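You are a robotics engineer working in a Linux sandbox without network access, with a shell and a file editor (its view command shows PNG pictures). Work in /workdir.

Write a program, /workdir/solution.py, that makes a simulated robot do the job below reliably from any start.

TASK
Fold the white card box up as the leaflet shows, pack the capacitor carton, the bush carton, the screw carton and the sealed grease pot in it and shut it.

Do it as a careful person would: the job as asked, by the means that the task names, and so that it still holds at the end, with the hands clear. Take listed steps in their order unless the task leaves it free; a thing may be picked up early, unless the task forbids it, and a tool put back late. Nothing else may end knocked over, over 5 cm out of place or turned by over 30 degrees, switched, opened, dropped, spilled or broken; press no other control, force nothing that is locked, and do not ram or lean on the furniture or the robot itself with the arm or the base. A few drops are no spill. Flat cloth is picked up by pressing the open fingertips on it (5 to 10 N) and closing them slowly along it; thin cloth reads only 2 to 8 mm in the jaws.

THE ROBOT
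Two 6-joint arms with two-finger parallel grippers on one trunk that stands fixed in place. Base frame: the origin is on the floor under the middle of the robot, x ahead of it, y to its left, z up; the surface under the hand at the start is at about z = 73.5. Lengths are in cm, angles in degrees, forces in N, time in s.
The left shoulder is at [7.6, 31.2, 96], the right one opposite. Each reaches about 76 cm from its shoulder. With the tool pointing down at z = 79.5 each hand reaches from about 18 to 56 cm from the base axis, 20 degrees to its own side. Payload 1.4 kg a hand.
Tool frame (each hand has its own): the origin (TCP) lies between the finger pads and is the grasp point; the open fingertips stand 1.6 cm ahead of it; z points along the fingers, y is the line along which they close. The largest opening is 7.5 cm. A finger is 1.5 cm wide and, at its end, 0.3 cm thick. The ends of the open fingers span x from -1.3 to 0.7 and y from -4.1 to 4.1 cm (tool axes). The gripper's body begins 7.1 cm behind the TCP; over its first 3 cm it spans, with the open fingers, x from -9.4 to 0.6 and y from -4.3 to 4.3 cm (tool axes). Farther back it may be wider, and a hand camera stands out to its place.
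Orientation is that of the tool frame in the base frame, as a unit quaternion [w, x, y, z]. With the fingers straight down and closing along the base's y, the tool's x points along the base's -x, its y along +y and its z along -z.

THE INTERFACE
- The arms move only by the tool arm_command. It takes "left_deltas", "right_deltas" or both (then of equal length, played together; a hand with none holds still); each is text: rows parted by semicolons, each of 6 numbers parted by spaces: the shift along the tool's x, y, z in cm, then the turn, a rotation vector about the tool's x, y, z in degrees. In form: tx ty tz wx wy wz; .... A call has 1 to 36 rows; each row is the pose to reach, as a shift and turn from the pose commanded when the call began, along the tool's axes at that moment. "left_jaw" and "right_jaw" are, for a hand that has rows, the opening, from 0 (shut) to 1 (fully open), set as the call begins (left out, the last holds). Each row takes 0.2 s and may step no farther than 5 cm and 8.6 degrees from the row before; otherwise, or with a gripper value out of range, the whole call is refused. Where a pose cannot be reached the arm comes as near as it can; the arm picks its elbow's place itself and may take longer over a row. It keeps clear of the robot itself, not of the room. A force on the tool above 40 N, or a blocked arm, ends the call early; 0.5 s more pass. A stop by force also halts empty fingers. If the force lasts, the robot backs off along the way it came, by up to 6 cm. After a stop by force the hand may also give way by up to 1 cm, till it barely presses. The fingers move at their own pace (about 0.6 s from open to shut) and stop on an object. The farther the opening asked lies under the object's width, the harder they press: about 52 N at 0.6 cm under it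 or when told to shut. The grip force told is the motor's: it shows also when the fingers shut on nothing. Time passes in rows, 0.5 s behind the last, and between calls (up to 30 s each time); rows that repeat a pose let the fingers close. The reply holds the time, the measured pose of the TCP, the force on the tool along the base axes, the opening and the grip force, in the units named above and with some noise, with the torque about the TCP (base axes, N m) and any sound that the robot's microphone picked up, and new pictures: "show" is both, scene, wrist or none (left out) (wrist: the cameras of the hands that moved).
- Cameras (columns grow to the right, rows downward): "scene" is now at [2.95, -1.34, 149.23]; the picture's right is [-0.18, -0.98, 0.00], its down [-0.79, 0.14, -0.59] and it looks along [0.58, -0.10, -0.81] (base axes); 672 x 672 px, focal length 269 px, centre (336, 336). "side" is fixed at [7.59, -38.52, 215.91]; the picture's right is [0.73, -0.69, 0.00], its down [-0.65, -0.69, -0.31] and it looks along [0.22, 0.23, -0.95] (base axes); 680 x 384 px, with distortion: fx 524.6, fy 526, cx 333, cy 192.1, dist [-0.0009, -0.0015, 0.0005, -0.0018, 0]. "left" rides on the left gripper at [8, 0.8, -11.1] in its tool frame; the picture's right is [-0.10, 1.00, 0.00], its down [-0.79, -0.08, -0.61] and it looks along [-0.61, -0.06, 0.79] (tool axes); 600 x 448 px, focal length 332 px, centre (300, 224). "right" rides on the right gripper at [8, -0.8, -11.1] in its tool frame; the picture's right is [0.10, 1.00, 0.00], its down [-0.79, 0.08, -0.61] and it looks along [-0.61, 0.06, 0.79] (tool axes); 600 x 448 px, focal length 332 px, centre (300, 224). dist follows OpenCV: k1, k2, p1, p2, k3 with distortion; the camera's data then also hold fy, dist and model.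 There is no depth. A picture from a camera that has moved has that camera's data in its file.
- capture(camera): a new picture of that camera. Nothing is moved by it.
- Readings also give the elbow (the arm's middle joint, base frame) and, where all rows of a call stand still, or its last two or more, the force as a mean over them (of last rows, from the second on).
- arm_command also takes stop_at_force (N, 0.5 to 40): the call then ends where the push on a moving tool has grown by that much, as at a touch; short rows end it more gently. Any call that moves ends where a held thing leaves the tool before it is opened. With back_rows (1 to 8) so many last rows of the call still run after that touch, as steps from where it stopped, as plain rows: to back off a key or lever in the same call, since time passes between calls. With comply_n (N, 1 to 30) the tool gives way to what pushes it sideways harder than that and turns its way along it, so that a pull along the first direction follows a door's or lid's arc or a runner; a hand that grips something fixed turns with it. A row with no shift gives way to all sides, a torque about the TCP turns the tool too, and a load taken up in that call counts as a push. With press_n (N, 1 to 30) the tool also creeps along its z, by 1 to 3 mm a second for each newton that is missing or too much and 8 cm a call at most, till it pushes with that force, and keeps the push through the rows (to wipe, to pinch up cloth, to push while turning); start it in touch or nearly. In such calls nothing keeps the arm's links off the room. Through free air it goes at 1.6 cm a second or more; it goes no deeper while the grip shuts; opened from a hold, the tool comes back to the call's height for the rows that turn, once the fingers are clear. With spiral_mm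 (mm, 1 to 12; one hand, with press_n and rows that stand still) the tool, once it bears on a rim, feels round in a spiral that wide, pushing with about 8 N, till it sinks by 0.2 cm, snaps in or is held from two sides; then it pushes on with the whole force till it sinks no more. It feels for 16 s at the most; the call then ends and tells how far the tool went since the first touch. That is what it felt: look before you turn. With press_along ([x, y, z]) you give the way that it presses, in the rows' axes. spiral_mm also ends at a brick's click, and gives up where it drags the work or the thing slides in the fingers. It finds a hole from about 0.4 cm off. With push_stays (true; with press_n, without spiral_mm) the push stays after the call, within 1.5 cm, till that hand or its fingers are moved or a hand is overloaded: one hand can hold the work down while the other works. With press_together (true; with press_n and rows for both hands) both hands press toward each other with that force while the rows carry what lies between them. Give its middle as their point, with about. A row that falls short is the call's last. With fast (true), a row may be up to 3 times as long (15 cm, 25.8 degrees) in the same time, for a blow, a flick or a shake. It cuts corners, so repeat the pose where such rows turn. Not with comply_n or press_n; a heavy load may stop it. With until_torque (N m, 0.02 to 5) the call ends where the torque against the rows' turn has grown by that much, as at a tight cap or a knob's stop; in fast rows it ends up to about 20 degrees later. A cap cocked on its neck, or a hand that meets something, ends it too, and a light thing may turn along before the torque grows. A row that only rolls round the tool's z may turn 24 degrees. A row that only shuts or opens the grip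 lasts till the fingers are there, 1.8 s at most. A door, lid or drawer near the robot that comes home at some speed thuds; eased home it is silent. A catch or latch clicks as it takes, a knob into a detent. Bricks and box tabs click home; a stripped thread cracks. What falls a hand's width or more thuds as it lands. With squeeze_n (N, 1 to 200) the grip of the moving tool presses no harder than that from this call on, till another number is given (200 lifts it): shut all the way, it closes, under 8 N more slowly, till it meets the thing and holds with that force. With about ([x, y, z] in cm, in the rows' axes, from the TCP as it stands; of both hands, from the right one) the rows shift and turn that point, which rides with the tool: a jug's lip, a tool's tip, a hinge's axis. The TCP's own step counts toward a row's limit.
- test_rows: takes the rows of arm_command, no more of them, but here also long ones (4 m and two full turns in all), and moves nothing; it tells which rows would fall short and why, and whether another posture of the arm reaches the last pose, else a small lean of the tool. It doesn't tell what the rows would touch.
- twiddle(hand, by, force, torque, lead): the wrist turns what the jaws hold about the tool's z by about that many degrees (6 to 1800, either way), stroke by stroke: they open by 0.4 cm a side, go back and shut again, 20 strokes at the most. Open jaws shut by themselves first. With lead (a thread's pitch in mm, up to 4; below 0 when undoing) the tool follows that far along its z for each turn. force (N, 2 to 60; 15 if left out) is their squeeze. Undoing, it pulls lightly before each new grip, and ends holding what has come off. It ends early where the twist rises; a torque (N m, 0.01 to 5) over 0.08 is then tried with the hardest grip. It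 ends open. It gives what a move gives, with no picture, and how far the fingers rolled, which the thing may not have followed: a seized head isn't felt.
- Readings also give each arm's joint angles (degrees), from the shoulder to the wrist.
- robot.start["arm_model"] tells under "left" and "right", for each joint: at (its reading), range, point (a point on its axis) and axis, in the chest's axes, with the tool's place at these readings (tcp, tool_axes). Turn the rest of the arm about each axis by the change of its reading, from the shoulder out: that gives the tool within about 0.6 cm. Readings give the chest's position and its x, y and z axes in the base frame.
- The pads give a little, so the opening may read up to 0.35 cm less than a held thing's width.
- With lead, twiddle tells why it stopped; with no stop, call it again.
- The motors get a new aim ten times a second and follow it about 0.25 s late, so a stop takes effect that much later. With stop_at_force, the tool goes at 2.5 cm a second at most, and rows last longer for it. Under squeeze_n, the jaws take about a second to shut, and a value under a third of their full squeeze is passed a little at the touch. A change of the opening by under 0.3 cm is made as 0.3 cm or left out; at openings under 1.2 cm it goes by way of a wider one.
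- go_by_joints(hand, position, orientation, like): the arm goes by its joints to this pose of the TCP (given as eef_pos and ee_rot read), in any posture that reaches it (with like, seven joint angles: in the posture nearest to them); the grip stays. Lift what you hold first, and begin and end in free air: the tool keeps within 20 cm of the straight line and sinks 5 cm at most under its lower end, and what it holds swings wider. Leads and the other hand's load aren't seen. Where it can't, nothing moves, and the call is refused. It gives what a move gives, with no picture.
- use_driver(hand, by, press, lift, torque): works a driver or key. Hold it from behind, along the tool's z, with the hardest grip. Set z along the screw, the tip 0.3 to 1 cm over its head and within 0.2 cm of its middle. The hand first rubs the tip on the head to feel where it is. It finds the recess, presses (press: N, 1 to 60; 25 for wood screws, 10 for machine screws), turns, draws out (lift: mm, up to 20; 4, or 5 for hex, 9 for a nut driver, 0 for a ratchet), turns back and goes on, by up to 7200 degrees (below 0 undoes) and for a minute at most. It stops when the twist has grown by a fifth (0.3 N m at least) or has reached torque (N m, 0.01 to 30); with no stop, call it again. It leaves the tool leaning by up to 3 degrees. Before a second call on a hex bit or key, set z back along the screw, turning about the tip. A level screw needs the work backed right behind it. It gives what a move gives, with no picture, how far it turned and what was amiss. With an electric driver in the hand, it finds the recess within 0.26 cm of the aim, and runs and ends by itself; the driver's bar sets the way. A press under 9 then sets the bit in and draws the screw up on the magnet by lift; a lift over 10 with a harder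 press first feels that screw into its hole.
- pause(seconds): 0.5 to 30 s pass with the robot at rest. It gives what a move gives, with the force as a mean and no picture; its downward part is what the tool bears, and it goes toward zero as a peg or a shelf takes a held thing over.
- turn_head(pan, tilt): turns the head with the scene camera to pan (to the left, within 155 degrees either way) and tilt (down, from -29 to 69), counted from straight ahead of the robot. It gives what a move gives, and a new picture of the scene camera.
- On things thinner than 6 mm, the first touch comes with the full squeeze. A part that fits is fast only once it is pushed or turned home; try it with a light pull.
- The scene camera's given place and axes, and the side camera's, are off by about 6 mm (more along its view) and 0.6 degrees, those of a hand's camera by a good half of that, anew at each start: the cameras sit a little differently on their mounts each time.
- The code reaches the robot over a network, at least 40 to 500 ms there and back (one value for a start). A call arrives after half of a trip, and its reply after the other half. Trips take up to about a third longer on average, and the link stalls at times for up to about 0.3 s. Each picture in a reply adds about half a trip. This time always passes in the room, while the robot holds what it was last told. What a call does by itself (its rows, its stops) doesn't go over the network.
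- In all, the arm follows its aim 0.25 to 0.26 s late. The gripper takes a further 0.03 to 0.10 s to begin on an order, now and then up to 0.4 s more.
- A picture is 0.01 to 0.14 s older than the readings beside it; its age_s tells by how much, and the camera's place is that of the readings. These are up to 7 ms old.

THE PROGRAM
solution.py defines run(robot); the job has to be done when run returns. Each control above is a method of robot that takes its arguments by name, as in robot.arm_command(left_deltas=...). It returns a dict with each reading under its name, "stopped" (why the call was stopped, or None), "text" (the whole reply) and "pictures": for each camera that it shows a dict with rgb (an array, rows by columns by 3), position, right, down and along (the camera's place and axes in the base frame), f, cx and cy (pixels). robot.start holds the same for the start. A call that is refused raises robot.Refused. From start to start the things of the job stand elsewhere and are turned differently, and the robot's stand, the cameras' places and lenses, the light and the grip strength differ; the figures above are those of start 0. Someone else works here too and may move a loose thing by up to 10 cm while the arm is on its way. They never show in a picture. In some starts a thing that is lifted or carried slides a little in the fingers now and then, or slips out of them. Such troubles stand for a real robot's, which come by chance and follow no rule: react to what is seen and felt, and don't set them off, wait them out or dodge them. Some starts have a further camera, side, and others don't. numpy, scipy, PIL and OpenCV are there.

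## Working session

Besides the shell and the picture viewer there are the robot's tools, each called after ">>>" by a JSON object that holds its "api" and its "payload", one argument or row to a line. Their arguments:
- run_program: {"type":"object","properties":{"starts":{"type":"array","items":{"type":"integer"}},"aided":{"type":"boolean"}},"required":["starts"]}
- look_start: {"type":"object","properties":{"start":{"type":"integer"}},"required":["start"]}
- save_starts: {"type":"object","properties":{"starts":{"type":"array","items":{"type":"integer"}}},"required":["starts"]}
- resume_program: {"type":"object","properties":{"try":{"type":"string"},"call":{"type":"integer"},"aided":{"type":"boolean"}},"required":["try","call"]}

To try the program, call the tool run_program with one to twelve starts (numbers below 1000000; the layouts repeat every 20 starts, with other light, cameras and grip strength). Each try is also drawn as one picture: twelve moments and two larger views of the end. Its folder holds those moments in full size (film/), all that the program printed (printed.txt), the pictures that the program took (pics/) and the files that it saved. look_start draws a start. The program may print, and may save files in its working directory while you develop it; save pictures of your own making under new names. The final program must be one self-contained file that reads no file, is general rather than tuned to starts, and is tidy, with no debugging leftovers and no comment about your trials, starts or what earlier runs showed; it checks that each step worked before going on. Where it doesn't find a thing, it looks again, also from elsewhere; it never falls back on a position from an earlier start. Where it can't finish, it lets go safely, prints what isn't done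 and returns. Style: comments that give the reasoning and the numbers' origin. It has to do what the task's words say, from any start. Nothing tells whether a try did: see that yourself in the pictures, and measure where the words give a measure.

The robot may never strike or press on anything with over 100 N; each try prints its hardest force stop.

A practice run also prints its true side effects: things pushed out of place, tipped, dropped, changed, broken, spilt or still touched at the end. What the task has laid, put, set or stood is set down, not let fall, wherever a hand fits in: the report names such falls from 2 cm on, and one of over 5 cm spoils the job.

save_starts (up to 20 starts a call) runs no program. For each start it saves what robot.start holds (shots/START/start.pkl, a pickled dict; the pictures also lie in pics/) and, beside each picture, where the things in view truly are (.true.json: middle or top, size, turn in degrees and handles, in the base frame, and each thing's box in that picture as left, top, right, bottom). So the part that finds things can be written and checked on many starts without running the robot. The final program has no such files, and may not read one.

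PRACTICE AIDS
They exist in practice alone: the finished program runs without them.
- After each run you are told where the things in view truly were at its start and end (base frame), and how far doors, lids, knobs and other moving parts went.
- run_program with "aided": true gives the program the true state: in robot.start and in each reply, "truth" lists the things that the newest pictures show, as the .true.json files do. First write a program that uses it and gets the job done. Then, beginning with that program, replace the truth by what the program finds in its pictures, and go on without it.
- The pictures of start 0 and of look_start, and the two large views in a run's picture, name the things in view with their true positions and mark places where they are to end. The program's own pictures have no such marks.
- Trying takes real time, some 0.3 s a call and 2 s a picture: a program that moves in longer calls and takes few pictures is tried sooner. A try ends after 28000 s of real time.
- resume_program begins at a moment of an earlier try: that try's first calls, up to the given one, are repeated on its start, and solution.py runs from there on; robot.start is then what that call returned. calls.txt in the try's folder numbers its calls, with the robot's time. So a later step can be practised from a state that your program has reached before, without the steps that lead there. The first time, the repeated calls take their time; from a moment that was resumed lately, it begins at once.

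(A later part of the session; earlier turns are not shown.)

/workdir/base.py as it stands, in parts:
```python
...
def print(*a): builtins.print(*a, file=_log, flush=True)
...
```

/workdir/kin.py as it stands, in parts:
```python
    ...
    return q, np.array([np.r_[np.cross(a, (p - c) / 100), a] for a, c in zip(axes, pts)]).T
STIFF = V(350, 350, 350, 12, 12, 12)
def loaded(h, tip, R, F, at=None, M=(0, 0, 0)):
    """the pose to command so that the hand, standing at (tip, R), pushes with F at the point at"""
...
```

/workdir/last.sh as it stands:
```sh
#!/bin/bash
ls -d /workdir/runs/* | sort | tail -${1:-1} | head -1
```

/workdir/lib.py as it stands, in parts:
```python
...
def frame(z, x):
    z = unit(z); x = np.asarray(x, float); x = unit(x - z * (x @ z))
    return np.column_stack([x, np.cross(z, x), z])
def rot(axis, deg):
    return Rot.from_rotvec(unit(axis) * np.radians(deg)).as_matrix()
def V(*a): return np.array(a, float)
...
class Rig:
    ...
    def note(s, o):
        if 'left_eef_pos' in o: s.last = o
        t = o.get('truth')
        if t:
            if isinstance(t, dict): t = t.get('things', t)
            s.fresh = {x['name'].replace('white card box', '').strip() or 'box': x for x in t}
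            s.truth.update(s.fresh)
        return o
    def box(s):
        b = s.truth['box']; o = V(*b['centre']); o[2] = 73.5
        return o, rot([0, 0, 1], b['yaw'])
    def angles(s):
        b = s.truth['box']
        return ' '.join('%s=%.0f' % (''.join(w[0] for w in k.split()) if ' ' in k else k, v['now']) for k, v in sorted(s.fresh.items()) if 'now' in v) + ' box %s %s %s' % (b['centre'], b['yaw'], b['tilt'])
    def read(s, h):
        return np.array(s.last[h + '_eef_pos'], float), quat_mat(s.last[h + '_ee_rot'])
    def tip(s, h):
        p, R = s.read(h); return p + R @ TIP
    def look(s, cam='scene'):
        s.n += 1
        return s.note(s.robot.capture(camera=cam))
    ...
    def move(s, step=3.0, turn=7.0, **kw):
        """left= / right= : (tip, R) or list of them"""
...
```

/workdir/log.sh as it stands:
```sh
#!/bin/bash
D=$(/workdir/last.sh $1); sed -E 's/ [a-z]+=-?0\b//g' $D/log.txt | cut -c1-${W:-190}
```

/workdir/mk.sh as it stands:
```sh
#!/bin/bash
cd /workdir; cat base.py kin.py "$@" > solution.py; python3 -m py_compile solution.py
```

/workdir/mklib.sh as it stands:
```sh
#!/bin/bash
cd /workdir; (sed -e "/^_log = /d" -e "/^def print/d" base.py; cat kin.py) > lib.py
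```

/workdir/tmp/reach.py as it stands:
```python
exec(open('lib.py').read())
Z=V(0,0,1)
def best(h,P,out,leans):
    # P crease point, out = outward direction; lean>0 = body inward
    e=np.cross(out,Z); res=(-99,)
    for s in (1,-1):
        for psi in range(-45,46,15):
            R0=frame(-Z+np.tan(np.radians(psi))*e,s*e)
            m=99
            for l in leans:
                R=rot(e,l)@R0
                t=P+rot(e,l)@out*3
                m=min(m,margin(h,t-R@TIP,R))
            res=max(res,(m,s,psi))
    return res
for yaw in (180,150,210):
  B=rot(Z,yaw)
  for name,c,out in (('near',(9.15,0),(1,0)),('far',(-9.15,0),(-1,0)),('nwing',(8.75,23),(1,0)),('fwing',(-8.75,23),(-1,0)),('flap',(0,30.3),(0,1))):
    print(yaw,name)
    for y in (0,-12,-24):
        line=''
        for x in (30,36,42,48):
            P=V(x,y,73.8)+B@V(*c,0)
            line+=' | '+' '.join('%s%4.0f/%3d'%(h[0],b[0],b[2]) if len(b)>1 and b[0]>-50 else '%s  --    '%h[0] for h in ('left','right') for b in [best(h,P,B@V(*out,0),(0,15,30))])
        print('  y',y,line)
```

```bash
cd /workdir; sed -i 's/STIFF = V(350, 350, 350, 12, 12, 12)/STIFF = V(300, 280, 250, 17, 17, 13)/' kin.py; cat > exp/e9.py <<'EOF'
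Z = V(0, 0, 1)
def pinch(r, h, c, out, L, psi, s, tag):
    o, B = r.box(); C = o + B @ V(*c, 0); out = B @ V(*out, 0); e = np.cross(out, Z)
    R0 = frame(-Z + np.tan(np.radians(psi)) * e, s * e)
    sg = -np.sign(R0[:, 1] @ out)
    def pose(P, th, gap, F=0, Fx=0):
        R = rot(e, th) @ R0
        return loaded(h, P - sg * R[:, 1] * gap / 2, R, -F * Z - Fx * out, P)
    def inner():
        p, R = r.read(h); return r.tip(h) + sg * R[:, 1] * r.last[h + '_opening'] / 2
    F = lambda: V(*r.last[h + '_ft_force'])
    def share():
        return (V(*r.last[h + '_wrist_torque']) @ e) / F()[2] * 100
    def say(t=''):
        p, R = r.read(h); g = r.last[h + '_opening']; d = inner() - C
        print(r.n, tag, t, 'in %.2f %.2f' % (-d @ out, d[2]), 'th %.1f' % np.degrees(np.arcsin(-sg * R[2, 1])), 'Fin %.1f Fz %.1f' % (F() @ out, F()[2]), 'cop %.1f' % share(), g, r.last[h + '_gripper_force'], r.angles())
    mv = lambda w, **k: r.move(**{h: w}, **{a.replace('jaw', h + '_jaw'): b for a, b in k.items()})
    g = L + 1.8
    P = C - 1.1 * out + .45 * Z
    mv(pose(P + 12 * Z, 0, g), jaw=g / 7.5, squeeze_n=200)
    mv(pose(P + Z, 0, g))
    mv(pose(P, 0, g, 12), step=.4); say('down')
    def level(th, g, Fz):
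        for i in range(12):
            if share() > -g * .2: break
            th -= 1
            mv(pose(P, th, g, Fz)); say('level %d' % th)
        return th
    th = level(0, g, 12)
    g2 = L + .4
    P = P + out * .3
    mv([pose(P, th, g2, 10)] * 4, jaw=g2 / 7.5); say('narrow'); g = g2
    P[:2] = inner()[:2]
    mv([pose(P, th, g, 33)] * 2, step=.5); say('press')
    th = level(th, g, 33)
    mv([pose(P, th, g, 33)] * 5, jaw=0, squeeze_n=19); say('shut')
    for d in (8, 16, 24, 32):
        g = r.last[h + '_opening']
        if g < L - 1: break
        mv(pose(P, th + d, g, 33), turn=3, show='wrist'); say(th + d)
    g = min(7.5, L + 1.5)
    mv([pose(P, th + d, g, 20)] * 2 + [pose(P, th + d / 2, g, 10), pose(P + Z, th + 1, g, 0)], jaw=g / 7.5, show='wrist'); say('back')
    mv(pose(P + 12 * Z, 0, g), show='wrist'); say('up')
def run(robot):
    r = Rig(robot)
    pinch(r, 'right', (-9.15, 0), (-1, 0), 5.35, -10, 1, 'far')
    pinch(r, 'right', (-8.75, 23), (-1, 0), 4.5, 0, 1, 'fwing')
    pinch(r, 'right', (0, 30.35), (0, 1), 4.45, 0, 1, 'flap')
EOF
cat > tmp/t.py <<'EOF'
exec(open('tmp/reach.py').read().split('for yaw')[0])
B=rot(Z,-178)
for name,c,out in (('near',(9.15,0),(1,0)),('far',(-9.15,0),(-1,0)),('nwing',(8.75,23),(1,0)),('fwing',(-8.75,23),(-1,0)),('flap',(0,30.3),(0,1))):
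    print(name,best('right',V(40.6,-18.4,73.8)+B@V(*c,0),B@V(*out,0),(0,15,30)))
EOF
./mklib.sh; python3 tmp/t.py
```

```text
near (35.73139664728728, 1, 45)
far (37.978478415876, 1, -15)
nwing (34.002286482283836, -1, -45)
fwing (38.646785195293006, -1, 15)
flap (56.24429340728453, 1, -15)
```

```bash
cd /workdir; sed -i "s/4.5, 0, 1, 'fwing'/4.5, 10, -1, 'fwing'/" exp/e9.py; ./mk.sh exp/e9.py
```

```text
(no output)
```

>>> {"api": "run_program", "payload": {
  "starts": [8],
  "aided": true
}}

```text
start 8: the program crashed; ended at 38 s after 24 calls; force stops 0; side effects: none; picture: runs/016_start8/film.png
truly, at the start (base frame, cm): white card box middle [40.6, -18.4, 73.6], turned -178.0 degrees; capacitor carton middle [55.3, 15.7, 75.8], turned -123.0 degrees; white card box inside top [40.6, -18.6, 73.8], turned -178.0 degrees; bush carton middle [46.4, 13.2, 75.7], turned -123.0 degrees; screw carton middle [46.1, 21.8, 75.6], turned -123.0 degrees; sealed grease pot middle [38.1, 18.7, 75.7], turned -123.0 degrees; white card box right front ear middle [28.4, -7.6, 73.6], turned to -0.0 degrees (shut 90.0, open 0.0); white card box right side middle [28.8, -18.9, 73.6], turned to -0.0 degrees (shut 90.0, open 0.0); white card box front wall middle [40.2, -7.1, 73.6], turned to -0.0 degrees (shut 90.0, open 0.0); white card box wall top middle [40.1, -4.1, 73.6], turned to -0.0 degrees (shut 90.0, open 0.0); white card box inner wall middle [40.0, -1.2, 73.6], turned to -0.0 degrees (shut 90.0, open 0.0); white card box right back ear middle [29.2, -30.1, 73.6], turned to 0.0 degrees (shut 90.0, open 0.0); white card box back wall middle [41.0, -29.8, 73.6], turned to -0.0 degrees (shut 90.0, open 0.0); white card box left front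 ear middle [52.0, -6.8, 73.6], turned to -0.0 degrees (shut 90.0, open 0.0); white card box left side middle [52.4, -18.0, 73.6], turned to 0.0 degrees (shut 90.0, open 0.0); white card box right lid wing middle [30.6, -41.3, 73.6], turned to 0.0 degrees (shut 90.0, open 0.0)
truly, at the end (base frame, cm): white card box middle [40.5, -18.5, 73.7], turned -178.0 degrees; capacitor carton middle [55.3, 15.7, 75.8], turned -123.0 degrees; white card box inside top [40.5, -18.6, 73.8], turned -178.0 degrees; bush carton middle [46.4, 13.2, 75.7], turned -123.0 degrees; screw carton middle [46.1, 21.8, 75.6], turned -123.0 degrees; sealed grease pot middle [38.1, 18.7, 75.7], turned -123.0 degrees; white card box left side middle [52.3, -18.1, 74.1], turned to 10.0 degrees (shut 90.0, open 0.0); white card box left back ear middle [52.6, -29.3, 74.1], turned to 0.0 degrees (shut 90.0, open 0.0); white card box back wall middle [40.9, -29.8, 73.6], turned to -0.0 degrees (shut 90.0, open 0.0); white card box left front ear middle [51.8, -6.8, 74.1], turned to 0.0 degrees (shut 90.0, open 0.0); white card box left lid wing middle [52.0, -40.5, 73.7], turned to 0.0 degrees (shut 90.0, open 0.0); white card box front wall middle [40.1, -7.1, 73.7], turned to 0.1 degrees (shut 90.0, open 0.0); white card box lid middle [41.3, -40.6, 73.6], turned to 0.0 degrees (shut 90.0, open 0.0); white card box wall top middle [40.0, -4.2, 73.7], turned to -0.0 degrees (shut 90.0, open 0.0); white card box right side middle [28.7, -18.9, 73.6], turned to -0.0 degrees (shut 90.0, open 0.0); white card box right back ear middle [29.1, -30.1, 73.7], turned to 0.1 degrees (shut 90.0, open 0.0)
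truly, parts that move: white card box right front ear turns from 90 (shut) to 0 (open) degrees: -0 at the start, -0 to -0 on the way, -0 at the end; white card box right side turns from 90 (shut) to 0 (open) degrees: -0 at the start, -0 to -0 on the way, -0 at the end; white card box front wall turns from 90 (shut) to 0 (open) degrees: -0 at the start, -0 to 0.1 on the way, 0.1 at the end; white card box wall top turns from 90 (shut) to 0 (open) degrees: -0 at the start, -0 to -0 on the way, -0 at the end; white card box inner wall turns from 90 (shut) to 0 (open) degrees: -0 at the start, -0 to -0 on the way, -0 at the end; white card box right back ear turns from 90 (shut) to 0 (open) degrees: 0 at the start, 0 to 0.1 on the way, 0.1 at the end; white card box back wall turns from 90 (shut) to 0 (open) degrees: -0 at the start, -0 to -0 on the way, -0 at the end; white card box left front ear turns from 90 (shut) to 0 (open) degrees: -0 at the start, -0 to -0 on the way, 0 at the end
Traceback (most recent call last):
  File "solution.py", line 179, in run
    pinch(r, 'right', (-8.75, 23), (-1, 0), 4.5, 10, -1, 'fwing')
    ~~~~~^^^^^^^^^^^^^^^^^^^^^^^^^^^^^^^^^^^^^^^^^^^^^^^^^^^^^^^^
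  File "solution.py", line 175, in pinch
    mv(pose(P + 12 * Z, 0, g), show='wrist'); say('up')
       ~~~~^^^^^^^^^^^^^^^^^^
  File "solution.py", line 140, in pose
    return loaded(h, P - sg * R[:, 1] * gap / 2, R, -F * Z - Fx * out, P)
  File "solution.py", line 125, in loaded
    q, (S, E, J4, Wp) = ik(h, p, R); sg = 1 if h == 'right' else -1
    ^^^^^^^^^^^^^^^^^
TypeError: cannot unpack non-iterable NoneType object
```

```bash
cd /workdir; ./log.sh
```

```text
3 far down in 1.19 0.27 th -0.4 Fin 3.6 Fz 12.4 cop -3.8 7.09 0.1 box [40.6, -18.4, 73.6] -178.0 0
4 far level -1 in 1.20 0.26 th -1.1 Fin -3.9 Fz 11.6 cop -2.7 7.11 0.0 box [40.6, -18.4, 73.6] -178.0 0
5 far level -2 in 1.20 0.24 th -2.0 Fin -5.5 Fz 12.8 cop -3.0 7.11 0.1 box [40.6, -18.4, 73.6] -178.0 0
6 far level -3 in 1.16 0.33 th -3.2 Fin -7.5 Fz 13.3 cop 3.6 7.06 0.1 box [40.6, -18.4, 73.7] -178.0 0
7 far narrow in 0.45 0.29 th -1.8 Fin 4.0 Fz 12.0 cop -3.0 5.92 6.9 ls=1 box [40.7, -18.4, 73.6] -178.0 0
8 far press in 0.92 -0.51 th -3.6 Fin -0.8 Fz 30.3 cop -2.4 5.92 8.1 box [40.7, -18.4, 73.6] -178.0 0
9 far level -4 in 0.78 -0.53 th -4.1 Fin -5.7 Fz 30.4 cop 2.0 5.8 2.1 box [40.7, -18.4, 73.6] -178.0 0
10 far shut in 0.37 -0.50 th -3.8 Fin 2.2 Fz 29.6 cop -2.4 5.34 15.5 box [40.7, -18.4, 73.6] -178.0 0
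11 far 4 in 0.57 -0.60 th 4.3 Fin -0.6 Fz 31.6 cop -2.2 5.3 16.1 ls=9 box [40.7, -18.4, 73.6] -178.0 0
12 far 12 in 0.79 -0.61 th 11.7 Fin 2.6 Fz 28.2 cop -2.5 5.29 15.7 ls=17 box [40.7, -18.4, 73.6] -178.0 0
13 far 20 in 0.58 -0.55 th 20.1 Fin 2.9 Fz 25.1 cop -2.5 5.02 15.5 ls=25 box [40.6, -18.4, 73.6] -178.0 0
14 far 28 in 0.50 -0.51 th 28.2 Fin 1.4 Fz 21.9 cop -1.2 4.85 16.0 ls=33 box [40.6, -18.4, 73.6] -178.0 0
15 far back in 0.47 1.59 th -2.9 Fin -9.5 Fz 0.8 cop 10.0 6.83 0.0 ls=10 box [40.5, -18.5, 73.7] -178.0 0
16 far up in 0.43 12.33 th -0.1 Fin 1.1 Fz -3.5 cop -1.2 6.83 0.1 ls=10 box [40.5, -18.5, 73.7] -178.0 0
   ! 17 None ['right hand out of reach, approached as far as the arm can: row 6 (row 6: joint 6 at its end (1 is at the shoulder); short by 0.7 cm and 6.0 degrees)']
   ! 18 None ['right hand out of reach, approached as far as the arm can: row 1 (row 1: joint 6 at its end (1 is at the shoulder); short by 1.0 cm and 7.0 degrees)']
   ! 19 None ['right hand out of reach, approached as far as the arm can: row 1 (row 1: joint 6 at its end (1 is at the shoulder); short by 0.4 cm and 3.0 degrees)']
19 fwing down in -5.30 12.40 th 0.1 Fin -1.4 Fz -0.8 cop 2.4 6.34 0.1 ls=10 box [40.5, -18.5, 73.7] -178.0 0
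   ! 20 None ['right hand out of reach, approached as far as the arm can: row 1 (row 1: joint 6 at its end (1 is at the shoulder); short by 1.0 cm and 7.0 degrees)']
20 fwing narrow in -4.64 12.33 th 0.3 Fin 7.1 Fz 0.3 cop -6.8 4.95 0.1 ls=10 box [40.5, -18.5, 73.7] -178.0 0
   ! 21 None ['right hand out of reach, approached as far as the arm can: row 1 (row 1: joint 6 at its end (1 is at the shoulder); short by 0.4 cm and 4.0 degrees)']
21 fwing press in -4.68 12.37 th 0.5 Fin -10.1 Fz -1.3 cop -3.3 4.95 0.1 ls=10 box [40.5, -18.5, 73.7] -178.0 0
   ! 22 None ['right hand out of reach, approached as far as the arm can: row 1 (row 1: joint 6 at its end (1 is at the shoulder); short by 0.7 cm and 7.0 degrees)']
22 fwing level -1 in -4.64 12.31 th 0.5 Fin -5.8 Fz -0.4 cop 4.7 4.95 0.1 ls=10 box [40.5, -18.5, 73.7] -178.0 0
   ! 23 None ['right hand out of reach, approached as far as the arm can: row 1 (row 1: joint 6 at its end (1 is at the shoulder); short by 0.7 cm and 7.0 degrees)']
23 fwing shut in -3.96 12.31 th 0.5 Fin 3.8 Fz 0.7 cop -1.4 3.15 0.2 ls=10 box [40.5, -18.5, 73.7] -178.0 0
   ! 24 None ['right hand out of reach, approached as far as the arm can: row 1 (row 1: joint 6 at its end (1 is at the shoulder); short by 0.7 cm and 7.0 degrees)']
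24 fwing back in -5.02 12.12 th 0.6 Fin 2.3 Fz 0.5 cop -5.8 6.04 0.0 ls=10 box [40.5, -18.5, 73.7] -178.0 0
```

```bash
cd /workdir; python3 - <<'EOF'
s=open('exp/e9.py').read()
a=s.index("    mv([pose(P, th, g, 33)] * 5, jaw=0")
s=s[:a]+'''    Fz = 33
    for k in range(5):
        mv([pose(P, th, g, Fz)] * 7, jaw=0, squeeze_n=19, show='wrist'); say('shut')
        for d in (12, 24, 34):
            g = r.last[h + '_opening']
            mv(pose(P, th + d, g, Fz), turn=3, show='wrist'); say(th + d)
        g2 = min(7.5, g + 3)
        mv([pose(P, th + d, g2, 15)] * 4, jaw=g2 / 7.5, show='wrist'); say('open')
        mv(pose(P, th + 2, g2, 15), show='wrist'); say('back')
        if k in (0, 4): r.note(r.robot.pause(seconds=20)); r.look(h); say('later')
        if k == 0: th += 2
        Fz = 28
def run(robot):
    r = Rig(robot)
    pinch(r, 'right', (-9.15, 0), (-1, 0), 5.35, -10, 1, 'far')
'''
open('exp/e9.py','w').write(s)
EOF
./mk.sh exp/e9.py
```

```text
(no output)
```

>>> {"api": "run_program", "payload": {
  "starts": [8],
  "aided": true
}}

```text
start 8: the program ran to its end; ended at 110 s after 43 calls; force stops 0; side effects: kitbox is still touched; kitbox left side is still touched; picture: runs/017_start8/film.png
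truly, at the start (base frame, cm): white card box middle [40.6, -18.4, 73.6], turned -178.0 degrees; capacitor carton middle [55.3, 15.7, 75.8], turned -123.0 degrees; white card box inside top [40.6, -18.6, 73.8], turned -178.0 degrees; bush carton middle [46.4, 13.2, 75.7], turned -123.0 degrees; screw carton middle [46.1, 21.8, 75.6], turned -123.0 degrees; sealed grease pot middle [38.1, 18.7, 75.7], turned -123.0 degrees; white card box right front ear middle [28.4, -7.6, 73.6], turned to -0.0 degrees (shut 90.0, open 0.0); white card box right side middle [28.8, -18.9, 73.6], turned to -0.0 degrees (shut 90.0, open 0.0); white card box front wall middle [40.2, -7.1, 73.6], turned to -0.0 degrees (shut 90.0, open 0.0); white card box wall top middle [40.1, -4.1, 73.6], turned to -0.0 degrees (shut 90.0, open 0.0); white card box inner wall middle [40.0, -1.2, 73.6], turned to -0.0 degrees (shut 90.0, open 0.0); white card box right back ear middle [29.2, -30.1, 73.6], turned to 0.0 degrees (shut 90.0, open 0.0); white card box back wall middle [41.0, -29.8, 73.6], turned to -0.0 degrees (shut 90.0, open 0.0); white card box left front ear middle [52.0, -6.8, 73.6], turned to -0.0 degrees (shut 90.0, open 0.0); white card box left side middle [52.4, -18.0, 73.6], turned to 0.0 degrees (shut 90.0, open 0.0); white card box right lid wing middle [30.6, -41.3, 73.6], turned to 0.0 degrees (shut 90.0, open 0.0)
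truly, at the end (base frame, cm): white card box middle [40.3, -18.5, 73.6], turned -178.0 degrees; capacitor carton middle [55.3, 15.7, 75.8], turned -123.0 degrees; white card box inside top [40.3, -18.6, 73.8], turned -178.0 degrees; bush carton middle [46.4, 13.2, 75.7], turned -123.0 degrees; screw carton middle [46.1, 21.8, 75.6], turned -123.0 degrees; sealed grease pot middle [38.1, 18.7, 75.7], turned -123.0 degrees; white card box left side middle [51.9, -18.1, 74.6], turned to 21.7 degrees (shut 90.0, open 0.0); white card box left back ear middle [52.2, -29.4, 74.6], turned to 0.0 degrees (shut 90.0, open 0.0); white card box left front ear middle [51.6, -6.9, 74.6], turned to 0.0 degrees (shut 90.0, open 0.0); white card box back wall middle [40.6, -29.8, 73.6], turned to 0.0 degrees (shut 90.0, open 0.0); white card box front wall middle [39.9, -7.1, 73.7], turned to 0.0 degrees (shut 90.0, open 0.0); white card box wall top middle [39.9, -4.1, 73.7], turned to -0.0 degrees (shut 90.0, open 0.0); white card box left lid wing middle [51.7, -40.6, 73.7], turned to 0.1 degrees (shut 90.0, open 0.0); white card box inner wall middle [39.8, -1.2, 73.7], turned to -0.0 degrees (shut 90.0, open 0.0); white card box lid middle [41.0, -40.6, 73.7], turned to -0.0 degrees (shut 90.0, open 0.0); white card box right side middle [28.5, -18.8, 73.7], turned to -0.0 degrees (shut 90.0, open 0.0)
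truly, parts that move: white card box right front ear turns from 90 (shut) to 0 (open) degrees: -0 at the start, -0 to -0 on the way, -0 at the end; white card box right side turns from 90 (shut) to 0 (open) degrees: -0 at the start, -0 to -0 on the way, -0 at the end; white card box front wall turns from 90 (shut) to 0 (open) degrees: -0 at the start, -0 to 0.1 on the way, 0 at the end; white card box wall top turns from 90 (shut) to 0 (open) degrees: -0 at the start, -0 to -0 on the way, -0 at the end; white card box inner wall turns from 90 (shut) to 0 (open) degrees: -0 at the start, -0 to -0 on the way, -0 at the end; white card box right back ear turns from 90 (shut) to 0 (open) degrees: 0 at the start, 0 to 0 on the way, 0 at the end; white card box back wall turns from 90 (shut) to 0 (open) degrees: -0 at the start, -0 to 0.1 on the way, 0 at the end; white card box left front ear turns from 90 (shut) to 0 (open) degrees: -0 at the start, -0 to -0 on the way, 0 at the end
```

```bash
cd /workdir; ./log.sh | sed 's/ box.*//'
```

```text
3 far down in 1.19 0.27 th -0.4 Fin 3.6 Fz 12.4 cop -3.8 7.09 0.1
4 far level -1 in 1.20 0.26 th -1.1 Fin -3.9 Fz 11.6 cop -2.7 7.11 0.0
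5 far level -2 in 1.20 0.24 th -2.0 Fin -5.5 Fz 12.8 cop -3.0 7.11 0.1
6 far level -3 in 1.16 0.33 th -3.2 Fin -7.5 Fz 13.3 cop 3.6 7.06 0.1
7 far narrow in 0.45 0.29 th -1.8 Fin 4.0 Fz 12.0 cop -3.0 5.92 6.9 ls=1
8 far press in 0.92 -0.51 th -3.6 Fin -0.8 Fz 30.3 cop -2.4 5.92 8.1
9 far level -4 in 0.78 -0.53 th -4.1 Fin -5.7 Fz 30.4 cop 2.0 5.8 2.1
10 far shut in 0.37 -0.50 th -3.8 Fin 2.2 Fz 29.6 cop -2.4 5.34 15.5
11 far 8 in 0.71 -0.61 th 7.9 Fin 0.1 Fz 30.9 cop -2.2 5.3 16.2 ls=13
12 far 20 in 0.65 -0.63 th 20.1 Fin 2.2 Fz 26.0 cop -2.1 5.02 14.6 ls=25
13 far 30 in 0.49 -0.39 th 30.9 Fin 5.1 Fz 21.2 cop -1.1 4.86 13.2 ls=36
14 far open in 0.13 0.15 th 31.4 Fin -0.1 Fz 8.5 cop -0.5 7.4 0.0 ls=11
15 far back in -0.10 0.19 th -0.6 Fin 0.8 Fz 14.0 cop -2.9 7.45 0.1 ls=8
16 far later in -0.08 0.19 th -0.8 Fin -0.7 Fz 16.3 cop -3.2 7.45 0.1 ls=8
17 far shut in 0.13 -0.13 th -1.5 Fin 2.4 Fz 28.4 cop -1.9 4.88 15.5 ls=6
18 far 10 in 0.43 -0.20 th 10.3 Fin 1.9 Fz 28.5 cop -2.4 4.88 15.8 ls=18
19 far 22 in 0.64 -0.30 th 22.0 Fin 2.6 Fz 24.4 cop -2.3 4.88 16.7 ls=30
20 far 32 in 0.69 -0.27 th 32.0 Fin 3.0 Fz 22.6 cop -2.1 4.83 15.6 ls=40
21 far open in 0.26 0.12 th 32.8 Fin 0.5 Fz 10.1 cop -0.6 7.43 0.0 ls=14
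22 far back in 0.00 0.20 th 1.3 Fin -3.3 Fz 16.9 cop -2.7 7.48 0.0 ls=11
23 far shut in 0.25 -0.13 th -1.2 Fin 2.2 Fz 27.6 cop -1.9 4.95 15.5 ls=10
24 far 10 in 0.53 -0.20 th 10.1 Fin 2.4 Fz 27.4 cop -2.4 4.95 16.0 ls=21
25 far 22 in 0.76 -0.36 th 21.7 Fin 1.8 Fz 25.1 cop -2.3 4.93 14.8 ls=33
26 far 32 in 0.85 -0.33 th 32.0 Fin -0.1 Fz 21.0 cop -1.2 4.91 15.7 ls=44
27 far open in 0.26 0.12 th 32.5 Fin -0.7 Fz 13.0 cop -2.3 7.43 0.0 ls=17
28 far back in 0.05 0.14 th 1.1 Fin 0.0 Fz 18.3 cop -3.0 7.48 0.0 ls=16
29 far shut in 0.37 -0.31 th -1.5 Fin 3.6 Fz 28.6 cop -2.7 4.95 16.3 ls=14
30 far 10 in 0.66 -0.31 th 9.6 Fin -0.8 Fz 26.2 cop -2.0 4.93 16.0 ls=26
31 far 22 in 0.77 -0.26 th 21.8 Fin -0.7 Fz 24.6 cop -1.8 4.9 15.7 ls=38
32 far 32 in 0.88 -0.38 th 31.5 Fin 3.5 Fz 22.7 cop -2.0 4.86 15.9 ls=48
33 far open in 0.30 0.14 th 32.5 Fin 0.3 Fz 12.7 cop -2.1 7.4 0.1 ls=20
34 far back in 0.11 0.20 th 0.9 Fin -1.1 Fz 17.4 cop -3.0 7.45 0.2 ls=19
35 far shut in 0.42 -0.20 th -1.5 Fin 3.1 Fz 29.5 cop -2.4 4.91 15.4 ls=17
36 far 10 in 0.67 -0.25 th 9.7 Fin 3.0 Fz 28.1 cop -2.1 4.9 15.5 ls=29
37 far 22 in 0.93 -0.52 th 21.1 Fin 2.3 Fz 26.3 cop -2.0 4.85 15.3 ls=41
38 far 32 in 0.89 -0.40 th 31.5 Fin 2.6 Fz 23.2 cop -1.8 4.79 15.3 ls=52
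39 far open in 0.34 0.12 th 32.8 Fin -2.9 Fz 12.9 cop -1.5 7.43 0.1 ls=23
40 far back in 0.14 0.20 th 1.1 Fin -3.4 Fz 17.6 cop -2.9 7.48 0.0 ls=22
41 far later in 0.15 0.20 th 1.1 Fin 0.4 Fz 16.7 cop -3.2 7.5 0.0 ls=22
```

```bash
cd /workdir; python3 - <<'EOF'
s=open('exp/e9.py').read()
a=s.index("    Fz = 33\n")
s=s[:a]+'''    def away(d, g2):
        mv([pose(P, th + d, g2, 8)] * 4, jaw=g2 / 7.5, show='wrist'); say('open')
        mv(pose(P + 3 * Z, th + d / 2, g2, 0), show='wrist'); say('free')
    for k, (a, Fz, N) in enumerate(((None, 33, 19), (2.0, 30, 13), (2.8, 30, 13), (3.2, 30, 13))):
        if a:
            P = C - a * out + .45 * Z; g = 7.5
            mv(pose(P + Z, th + 2, g)); mv(pose(P, th + 2, g, Fz), step=.5); say('down')
            if k == 1: th += 2
        mv([pose(P, th, g - .3, Fz)] * 7, jaw=0, squeeze_n=N, show='wrist'); say('shut')
        for d in (12, 24, 35):
            g = r.last[h + '_opening']
            mv(pose(P, th + d, g, Fz), turn=3, show='wrist'); say(th + d)
        away(d, 7.5)
    P = C - .3 * out + .45 * Z
    for d in (10, 25, 40, 50):
        mv(pose(P + Z, th, 7.5)); mv(pose(P, th, 7.5, 15), step=.5)
        mv([pose(P, th, g, 15) for g in (7, 6, 5, 4, 3, 2, 1, .3, .3, .3)], jaw=0, squeeze_n=200, show='wrist'); say('faces')
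        mv(pose(P, th + d, .3, 15), turn=4, show='wrist'); say(d)
        away(d, 7.5)
    r.note(r.robot.pause(seconds=30)); r.look(h); say('later')
def run(robot):
    r = Rig(robot)
    pinch(r, 'right', (-9.15, 0), (-1, 0), 5.35, -10, 1, 'far')
'''
open('exp/e10.py','w').write(s)
EOF
./mk.sh exp/e10.py
```

```text
(no output)
```

>>> {"api": "run_program", "payload": {
  "starts": [8],
  "aided": true
}}

```text
start 8: the program ran to its end; ended at 131 s after 65 calls; force stops 2, the hardest at 40 N; side effects: none; picture: runs/018_start8/film.png
truly, at the start (base frame, cm): white card box middle [40.6, -18.4, 73.6], turned -178.0 degrees; capacitor carton middle [55.3, 15.7, 75.8], turned -123.0 degrees; white card box inside top [40.6, -18.6, 73.8], turned -178.0 degrees; bush carton middle [46.4, 13.2, 75.7], turned -123.0 degrees; screw carton middle [46.1, 21.8, 75.6], turned -123.0 degrees; sealed grease pot middle [38.1, 18.7, 75.7], turned -123.0 degrees; white card box right front ear middle [28.4, -7.6, 73.6], turned to -0.0 degrees (shut 90.0, open 0.0); white card box right side middle [28.8, -18.9, 73.6], turned to -0.0 degrees (shut 90.0, open 0.0); white card box front wall middle [40.2, -7.1, 73.6], turned to -0.0 degrees (shut 90.0, open 0.0); white card box wall top middle [40.1, -4.1, 73.6], turned to -0.0 degrees (shut 90.0, open 0.0); white card box inner wall middle [40.0, -1.2, 73.6], turned to -0.0 degrees (shut 90.0, open 0.0); white card box right back ear middle [29.2, -30.1, 73.6], turned to 0.0 degrees (shut 90.0, open 0.0); white card box back wall middle [41.0, -29.8, 73.6], turned to -0.0 degrees (shut 90.0, open 0.0); white card box left front ear middle [52.0, -6.8, 73.6], turned to -0.0 degrees (shut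 90.0, open 0.0); white card box left side middle [52.4, -18.0, 73.6], turned to 0.0 degrees (shut 90.0, open 0.0); white card box right lid wing middle [30.6, -41.3, 73.6], turned to 0.0 degrees (shut 90.0, open 0.0)
truly, at the end (base frame, cm): white card box middle [32.8, -22.1, 73.7], turned -165.0 degrees; capacitor carton middle [55.3, 15.7, 75.8], turned -123.0 degrees; white card box inside top [32.8, -22.3, 73.8], turned -165.0 degrees; bush carton middle [46.4, 13.2, 75.7], turned -123.0 degrees; screw carton middle [46.1, 21.8, 75.6], turned -123.0 degrees; sealed grease pot middle [38.1, 18.7, 75.7], turned -123.0 degrees; white card box left side middle [44.1, -19.1, 74.4], turned to 16.2 degrees (shut 90.0, open 0.0); white card box left back ear middle [47.0, -29.9, 74.5], turned to 1.2 degrees (shut 90.0, open 0.0); white card box left front ear middle [41.2, -8.2, 74.4], turned to 1.2 degrees (shut 90.0, open 0.0); white card box back wall middle [35.7, -33.0, 73.7], turned to -0.0 degrees (shut 90.0, open 0.0); white card box left lid wing middle [49.0, -41.0, 73.7], turned to 1.4 degrees (shut 90.0, open 0.0); white card box front wall middle [29.9, -11.2, 73.7], turned to 0.0 degrees (shut 90.0, open 0.0); white card box wall top middle [29.1, -8.3, 73.7], turned to -0.0 degrees (shut 90.0, open 0.0); white card box inner wall middle [28.3, -5.4, 73.7], turned to -0.0 degrees (shut 90.0, open 0.0); white card box lid middle [38.5, -43.5, 73.6], turned to 0.0 degrees (shut 90.0, open 0.0); card box leaflet middle [84.3, -17.5, 86.8], turned -94.0 degrees
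truly, parts that move: white card box right front ear turns from 90 (shut) to 0 (open) degrees: -0 at the start, -0 to -0 on the way, -0 at the end; white card box right side turns from 90 (shut) to 0 (open) degrees: -0 at the start, -0 to -0 on the way, -0 at the end; white card box front wall turns from 90 (shut) to 0 (open) degrees: -0 at the start, -0 to 1.3 on the way, 0 at the end; white card box wall top turns from 90 (shut) to 0 (open) degrees: -0 at the start, -0 to -0 on the way, -0 at the end; white card box inner wall turns from 90 (shut) to 0 (open) degrees: -0 at the start, -0 to -0 on the way, -0 at the end; white card box right back ear turns from 90 (shut) to 0 (open) degrees: 0 at the start, 0 to 0 on the way, 0 at the end; white card box back wall turns from 90 (shut) to 0 (open) degrees: -0 at the start, -0 to 1.6 on the way, -0 at the end; white card box left front ear turns from 90 (shut) to 0 (open) degrees: -0 at the start, -0 to 1.3 on the way, 1.2 at the end
solution.py:145: RuntimeWarning: divide by zero encountered in scalar divide
  return (V(*r.last[h + '_wrist_torque']) @ e) / F()[2] * 100
```

```bash
cd /workdir; ./log.sh | sed 's/ box.\([0-9.]*\).*/ \1/' | tail -n +8
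```

```text
10 far shut in 0.66 -0.51 th -3.9 Fin 1.8 Fz 29.8 cop -1.8 5.63 15.5 
11 far 8 in 0.89 -0.59 th 7.5 Fin 3.5 Fz 30.0 cop -2.7 5.58 15.6 ls=13 
12 far 20 in 0.59 -0.60 th 20.1 Fin 3.7 Fz 25.5 cop -2.4 5.03 15.2 ls=25 
13 far 31 in 0.44 -0.27 th 31.9 Fin 5.9 Fz 20.0 cop -1.4 4.9 13.6 ls=36 
14 far open in 0.24 0.32 th 31.7 Fin 3.9 Fz 5.1 cop -2.4 7.43 0.1 ls=12 
15 far free in 0.45 3.42 th 13.8 Fin -6.7 Fz 1.9 cop 3.7 7.48 0.1 ls=12 
17 far down in 2.44 -0.22 th -2.9 Fin 2.1 Fz 29.3 cop -3.6 7.46 0.1 ls=12 
18 far shut in 2.10 -0.17 th -2.9 Fin 3.0 Fz 30.1 cop -3.4 6.27 15.4 ls=12 
19 far 10 in 2.40 -0.36 th 9.1 Fin 1.8 Fz 27.6 cop -3.2 6.15 10.2 ls=28 
20 far 22 in 2.74 -0.58 th 20.4 Fin 1.4 Fz 26.6 cop -2.7 5.97 7.8 ls=43 
21 far 33 in 2.40 -0.35 th 31.8 Fin 0.1 Fz 21.2 cop -1.0 5.37 3.6 ls=53 
22 far open in 1.77 0.38 th 33.6 Fin 0.1 Fz 3.6 cop 1.6 7.41 0.0 ls=24 
23 far free in 2.03 3.57 th 15.5 Fin -6.9 Fz 2.1 cop 1.9 7.45 0.0 ls=24 
25 far down in 3.27 -0.19 th -0.6 Fin 1.6 Fz 29.8 cop -3.5 7.45 0.0 ls=24 
26 far shut in 3.02 -0.19 th -3.3 Fin -1.7 Fz 29.5 cop -1.9 6.05 10.0 ls=23 
27 far 10 in 3.39 -0.35 th 8.8 Fin 0.7 Fz 28.0 cop -2.6 5.85 8.5 ls=40 
28 far 22 in 3.44 -0.49 th 20.7 Fin 1.5 Fz 26.5 cop -1.9 5.37 8.8 ls=55 
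   ! 29 stopped in row 3 (right hand): the force on the tool passed its limit at 40 N (the readings are from after the stop); the commanded pose is now the measured one ['stopped in row 3 (r
29 far 33 in 2.10 0.44 th 34.5 Fin -0.2 Fz 4.9 cop 1.8 4.71 0.1 ls=30 
30 far open in 2.63 0.28 th 33.6 Fin 3.7 Fz 4.6 cop -1.8 7.45 0.1 ls=30 
31 far free in 3.67 2.77 th 13.3 Fin -7.1 Fz 2.0 cop 2.4 7.5 0.0 ls=30 
33 far down in 4.75 -0.51 th -3.3 Fin 5.1 Fz 33.6 cop -3.4 7.5 0.0 ls=30 
34 far shut in 3.64 -0.59 th -4.0 Fin -1.2 Fz 35.6 cop -2.0 5.76 13.6 ls=30 
35 far 10 in 3.95 -0.59 th 8.3 Fin 2.4 Fz 35.0 cop -2.0 5.47 8.6 ls=48 
36 far 22 in 4.02 -0.64 th 20.2 Fin 1.6 Fz 32.3 cop -1.6 4.95 7.7 ls=66 
37 far 33 in 3.88 -0.53 th 30.3 Fin 2.2 Fz 21.0 cop 0.3 3.08 0.1 ls=98 
38 far open in 3.07 0.24 th 33.2 Fin -2.8 Fz 12.3 cop -1.2 7.45 0.1 ls=48 
39 far free in 3.97 2.86 th 13.4 Fin -3.5 Fz -0.1 cop -108.5 7.5 0.0 ls=48 
42 far faces in -1.16 0.20 th 3.3 Fin 7.9 Fz 26.2 cop -2.5 2.28 53.2 fw=1 llw=1 ls=10 
43 far 10 in -0.90 0.29 th 12.8 Fin 6.5 Fz 25.6 cop -2.7 2.28 52.8 fw=1 llw=1 ls=20 
44 far open in -0.21 0.14 th 8.9 Fin 0.1 Fz 18.0 cop -3.0 7.46 0.1 bw=2 fw=1 lbe=1 lfe=1 llw=2 ls=6 
45 far free in 1.00 2.64 th 1.1 Fin -6.1 Fz -0.4 cop -14.7 7.5 0.1 fw=1 lbe=1 lfe=1 llw=1 ls=24 
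48 far faces in -2.18 -0.14 th 3.1 Fin 5.2 Fz 20.5 cop 1.1 0.0 40.5 lbe=1 lfe=1 llw=1 ls=2 
49 far 25 in -0.26 0.03 th 24.4 Fin 7.3 Fz 8.3 cop 0.8 0.0 41.2 lbe=1 lfe=1 llw=1 ls=1 
50 far open in -0.42 0.19 th 24.6 Fin -2.0 Fz 11.9 cop -1.7 7.41 0.1 lbe=1 lfe=1 llw=1 ls=1 
51 far free in 1.11 2.58 th 8.7 Fin -3.1 Fz 0.0 cop inf 7.46 0.0 lbe=1 lfe=1 llw=1 ls=17 
   ! 54 stopped in row 3 (right hand): the force on the tool passed its limit at 40 N (the readings are from after the stop); the commanded pose is now the measured one ['stopped in row 3 (r
54 far faces in -0.71 0.45 th -7.4 Fin -2.7 Fz 2.5 cop -2.4 0.0 19.8 lbe=1 lfe=1 llw=1 ls=2 
55 far 40 in 0.03 0.03 th 39.0 Fin 2.3 Fz 10.9 cop 0.5 0.0 0.0 lbe=1 lfe=1 llw=1 ls=1 
56 far open in -0.30 0.28 th 39.7 Fin -1.2 Fz 6.3 cop -1.6 7.41 0.1 lbe=1 lfe=1 llw=1 ls=1 
57 far free in 0.19 3.08 th 18.7 Fin -6.2 Fz 1.6 cop 6.2 7.46 0.1 lbe=1 lfe=1 llw=1 ls=16 
60 far faces in -3.24 -0.12 th 5.2 Fin 5.5 Fz 13.5 cop 0.4 0.0 36.2 lbe=1 lfe=1 llw=1 ls=16 
61 far 50 in 0.44 -0.46 th 47.4 Fin 6.4 Fz 10.0 cop 0.6 0.0 36.0 lbe=1 lfe=1 llw=1 ls=12 
62 far open in -0.03 0.07 th 49.3 Fin 3.0 Fz 2.2 cop 0.8 7.45 0.1 lbe=1 lfe=1 llw=1 ls=12 
63 far free in 0.23 3.00 th 23.5 Fin -5.1 Fz 1.2 cop 9.2 7.5 0.0 lbe=1 lfe=1 llw=1 ls=16 
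64 far later in 0.25 3.01 th 23.4 Fin 0.4 Fz 0.2 cop -0.7 7.5 0.2 lbe=1 lfe=1 llw=1 ls=16 
```

```bash
cd /workdir
sed -n 36,42p runs/018_start8/calls.txt | cut -c1-150; cat > exp/e11.py <<'EOF'
Z = V(0, 0, 1)
def run(robot):
    r = Rig(robot); r.look('right'); r.look('scene'); o, B = r.box(); X, Y, _ = B.T
    W = lambda *a: o + B @ V(*a)
    print(r.angles())
    C = W(-9.15, 4, .14); out = -X; e = np.cross(out, Z)
    R = frame(-Z - .35 * Y, Y); sg = -np.sign(R[:, 1] @ out)
    RL = frame(-Z + .7 * Y - .2 * X, -Y + .3 * X)
    def pose(P, F=V(0, 0, 0)): return loaded('right', P + sg * R[:, 1] * 3.75, R, F, P)
    def say(t):
        d = r.tip('right') - sg * r.read('right')[1][:, 1] * 3.75 - C
        print(r.n, t, 'out %.2f z %.2f' % (d @ out, d[2]), B.T @ V(*r.last['right_ft_force']), r.angles())
    r.move(right=pose(C + 5 * out + 9 * Z), right_jaw=1)
    r.move(left=(W(0, -20, 15), RL), left_jaw=0)
    r.move(left=(W(0, -6, 2), RL)); r.move(left=loaded('left', W(0, -6, .3), RL, -25 * Z), step=.5); r.say('left')
    r.move(right=pose(C + 5 * out + 2.3 * Z)); say('down')
    for th in (48, 60, 75, 90, 105, 120, 135, 150, 165, 175):
        d = rot(e, th) @ out; t = rot(e, th + 90) @ out
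        P = C + 5.35 * d - 1.5 * Z if th <= 90 else C + 3.9 * d - .14 * t
        r.move(right=pose(P, 5 * t), step=.5, show='wrist'); say(th)
    r.move(right=pose(P + 8 * Z + 5 * out), step=1, show='both'); say('free')
    r.note(robot.pause(seconds=30)); r.look('right'); say('later')
EOF
./mk.sh exp/e11.py
```

```text
36 56.0 s arm_command
37 57.4 s arm_command
38 59.3 s arm_command
39 60.5 s arm_command
40 61.8 s arm_command
41 63.4 s arm_command
42 66.0 s arm_command
```

>>> {"api": "resume_program", "payload": {
  "try": "018_start8",
  "call": 39,
  "aided": true
}}

```text
start 8: the program ran to its end; ended at 119 s after 20 calls; force stops 2, the hardest at 44 N; side effects: kitbox is still touched; picture: runs/019_start8/film.png
truly, at the start (base frame, cm): white card box middle [40.6, -18.4, 73.6], turned -178.0 degrees; capacitor carton middle [55.3, 15.7, 75.8], turned -123.0 degrees; white card box inside top [40.6, -18.6, 73.8], turned -178.0 degrees; bush carton middle [46.4, 13.2, 75.7], turned -123.0 degrees; screw carton middle [46.1, 21.8, 75.6], turned -123.0 degrees; sealed grease pot middle [38.1, 18.7, 75.7], turned -123.0 degrees; white card box right front ear middle [28.4, -7.6, 73.6], turned to -0.0 degrees (shut 90.0, open 0.0); white card box right side middle [28.8, -18.9, 73.6], turned to -0.0 degrees (shut 90.0, open 0.0); white card box front wall middle [40.2, -7.1, 73.6], turned to -0.0 degrees (shut 90.0, open 0.0); white card box wall top middle [40.1, -4.1, 73.6], turned to -0.0 degrees (shut 90.0, open 0.0); white card box inner wall middle [40.0, -1.2, 73.6], turned to -0.0 degrees (shut 90.0, open 0.0); white card box right back ear middle [29.2, -30.1, 73.6], turned to 0.0 degrees (shut 90.0, open 0.0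); white card box back wall middle [41.0, -29.8, 73.6], turned to -0.0 degrees (shut 90.0, open 0.0); white card box left front ear middle [52.0, -6.8, 73.6], turned to -0.0 degrees (shut 90.0, open 0.0); white card box left side middle [52.4, -18.0, 73.6], turned to 0.0 degrees (shut 90.0, open 0.0); white card box right lid wing middle [30.6, -41.3, 73.6], turned to 0.0 degrees (shut 90.0, open 0.0)
truly, at the end (base frame, cm): white card box middle [37.1, -19.5, 73.6], turned 178.0 degrees; capacitor carton middle [55.3, 15.7, 75.8], turned -123.0 degrees; white card box inside top [37.0, -19.6, 73.8], turned 178.0 degrees; bush carton middle [46.4, 13.2, 75.7], turned -123.0 degrees; screw carton middle [46.1, 21.8, 75.6], turned -123.0 degrees; sealed grease pot middle [38.1, 18.7, 75.7], turned -123.0 degrees; white card box front wall middle [37.5, -8.2, 73.7], turned to 0.9 degrees (shut 90.0, open 0.0); white card box wall top middle [37.6, -5.2, 73.7], turned to -0.0 degrees (shut 90.0, open 0.0); white card box left side middle [47.7, -19.9, 75.9], turned to 56.4 degrees (shut 90.0, open 0.0); white card box inner wall middle [37.7, -2.2, 73.8], turned to -0.0 degrees (shut 90.0, open 0.0); white card box left front ear middle [48.1, -8.6, 75.9], turned to 0.0 degrees (shut 90.0, open 0.0); white card box left back ear middle [47.3, -31.1, 75.9], turned to 0.0 degrees (shut 90.0, open 0.0); white card box right front ear middle [25.7, -7.8, 73.7], turned to 0.1 degrees (shut 90.0, open 0.0); white card box right side middle [25.2, -19.0, 73.7], turned to 0.0 degrees (shut 90.0, open 0.0); white card box back wall middle [36.6, -30.8, 73.6], turned to -0.0 degrees (shut 90.0, open 0.0); white card box left lid wing middle [47.0, -42.3, 73.7], turned to 0.0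 degrees (shut 90.0, open 0.0)
truly, parts that move: white card box right front ear turns from 90 (shut) to 0 (open) degrees: -0 at the start, -0 to 0.1 on the way, 0.1 at the end; white card box right side turns from 90 (shut) to 0 (open) degrees: -0 at the start, -0 to -0 on the way, 0 at the end; white card box front wall turns from 90 (shut) to 0 (open) degrees: -0 at the start, -0 to 0.9 on the way, 0.9 at the end; white card box wall top turns from 90 (shut) to 0 (open) degrees: -0 at the start, -0 to -0 on the way, -0 at the end; white card box inner wall turns from 90 (shut) to 0 (open) degrees: -0 at the start, -0 to -0 on the way, -0 at the end; white card box right back ear turns from 90 (shut) to 0 (open) degrees: 0 at the start, 0 to 0 on the way, 0 at the end; white card box back wall turns from 90 (shut) to 0 (open) degrees: -0 at the start, -0.4 to 0.1 on the way, -0 at the end; white card box left front ear turns from 90 (shut) to 0 (open) degrees: -0 at the start, -0 to -0 on the way, 0 at the end
```

```bash
cd /workdir; ./log.sh | sed 's/ box.\([0-9.]*\).*/ \1/'
```

```text
bw=-0 ls=48 
   ! 6 stopped in row 18 (left hand): the force on the tool passed its limit at 44 N (the readings are from after the stop); the commanded pose is now the measured one ['stopped in row 18 (l
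6  l tip [ 0.1  -6.09  1.36] cmd [ 0.1  -6.09  1.36] F [ 3.89 -7.39 14.2 ] dR 0.0 open 0.03
7 down out 5.20 z 2.33 [-1.02 -0.23  2.9 ] ls=48 
8 48 out 3.17 z 2.38 [5.1  1.25 0.9 ] ls=54 
9 60 out 2.29 z 2.95 [-6.93 -0.12 -0.2 ] ls=66 
10 75 out 0.73 z 3.29 [-8.63  1.31 -1.5 ] ls=83 
11 90 out -0.53 z 3.29 [-7.09  1.8  -1.1 ] ls=91 
12 105 out -0.98 z 3.34 [-8.33  2.79 -2.2 ] ls=94 
13 120 out -1.30 z 3.14 [-7.3   1.71  1.3 ] ls=98 
14 135 out -1.53 z 2.81 [-8.76  2.32  1.1 ] ls=103 
15 150 out -1.55 z 2.27 [-4.14  0.99  5.7 ] ls=105 
16 165 out -1.19 z 1.57 [-2.5   1.58  6.4 ] ls=98 
17 175 out -1.06 z 1.09 [-3.54  0.95  6.1 ] ls=97 
18 free out 1.20 z 8.42 [ 4.42 -1.31 -0.2 ] fw=1 ls=56 
19 later out 1.22 z 8.40 [ 0.69 -0.15 -0.1 ] fw=1 ls=56 
```

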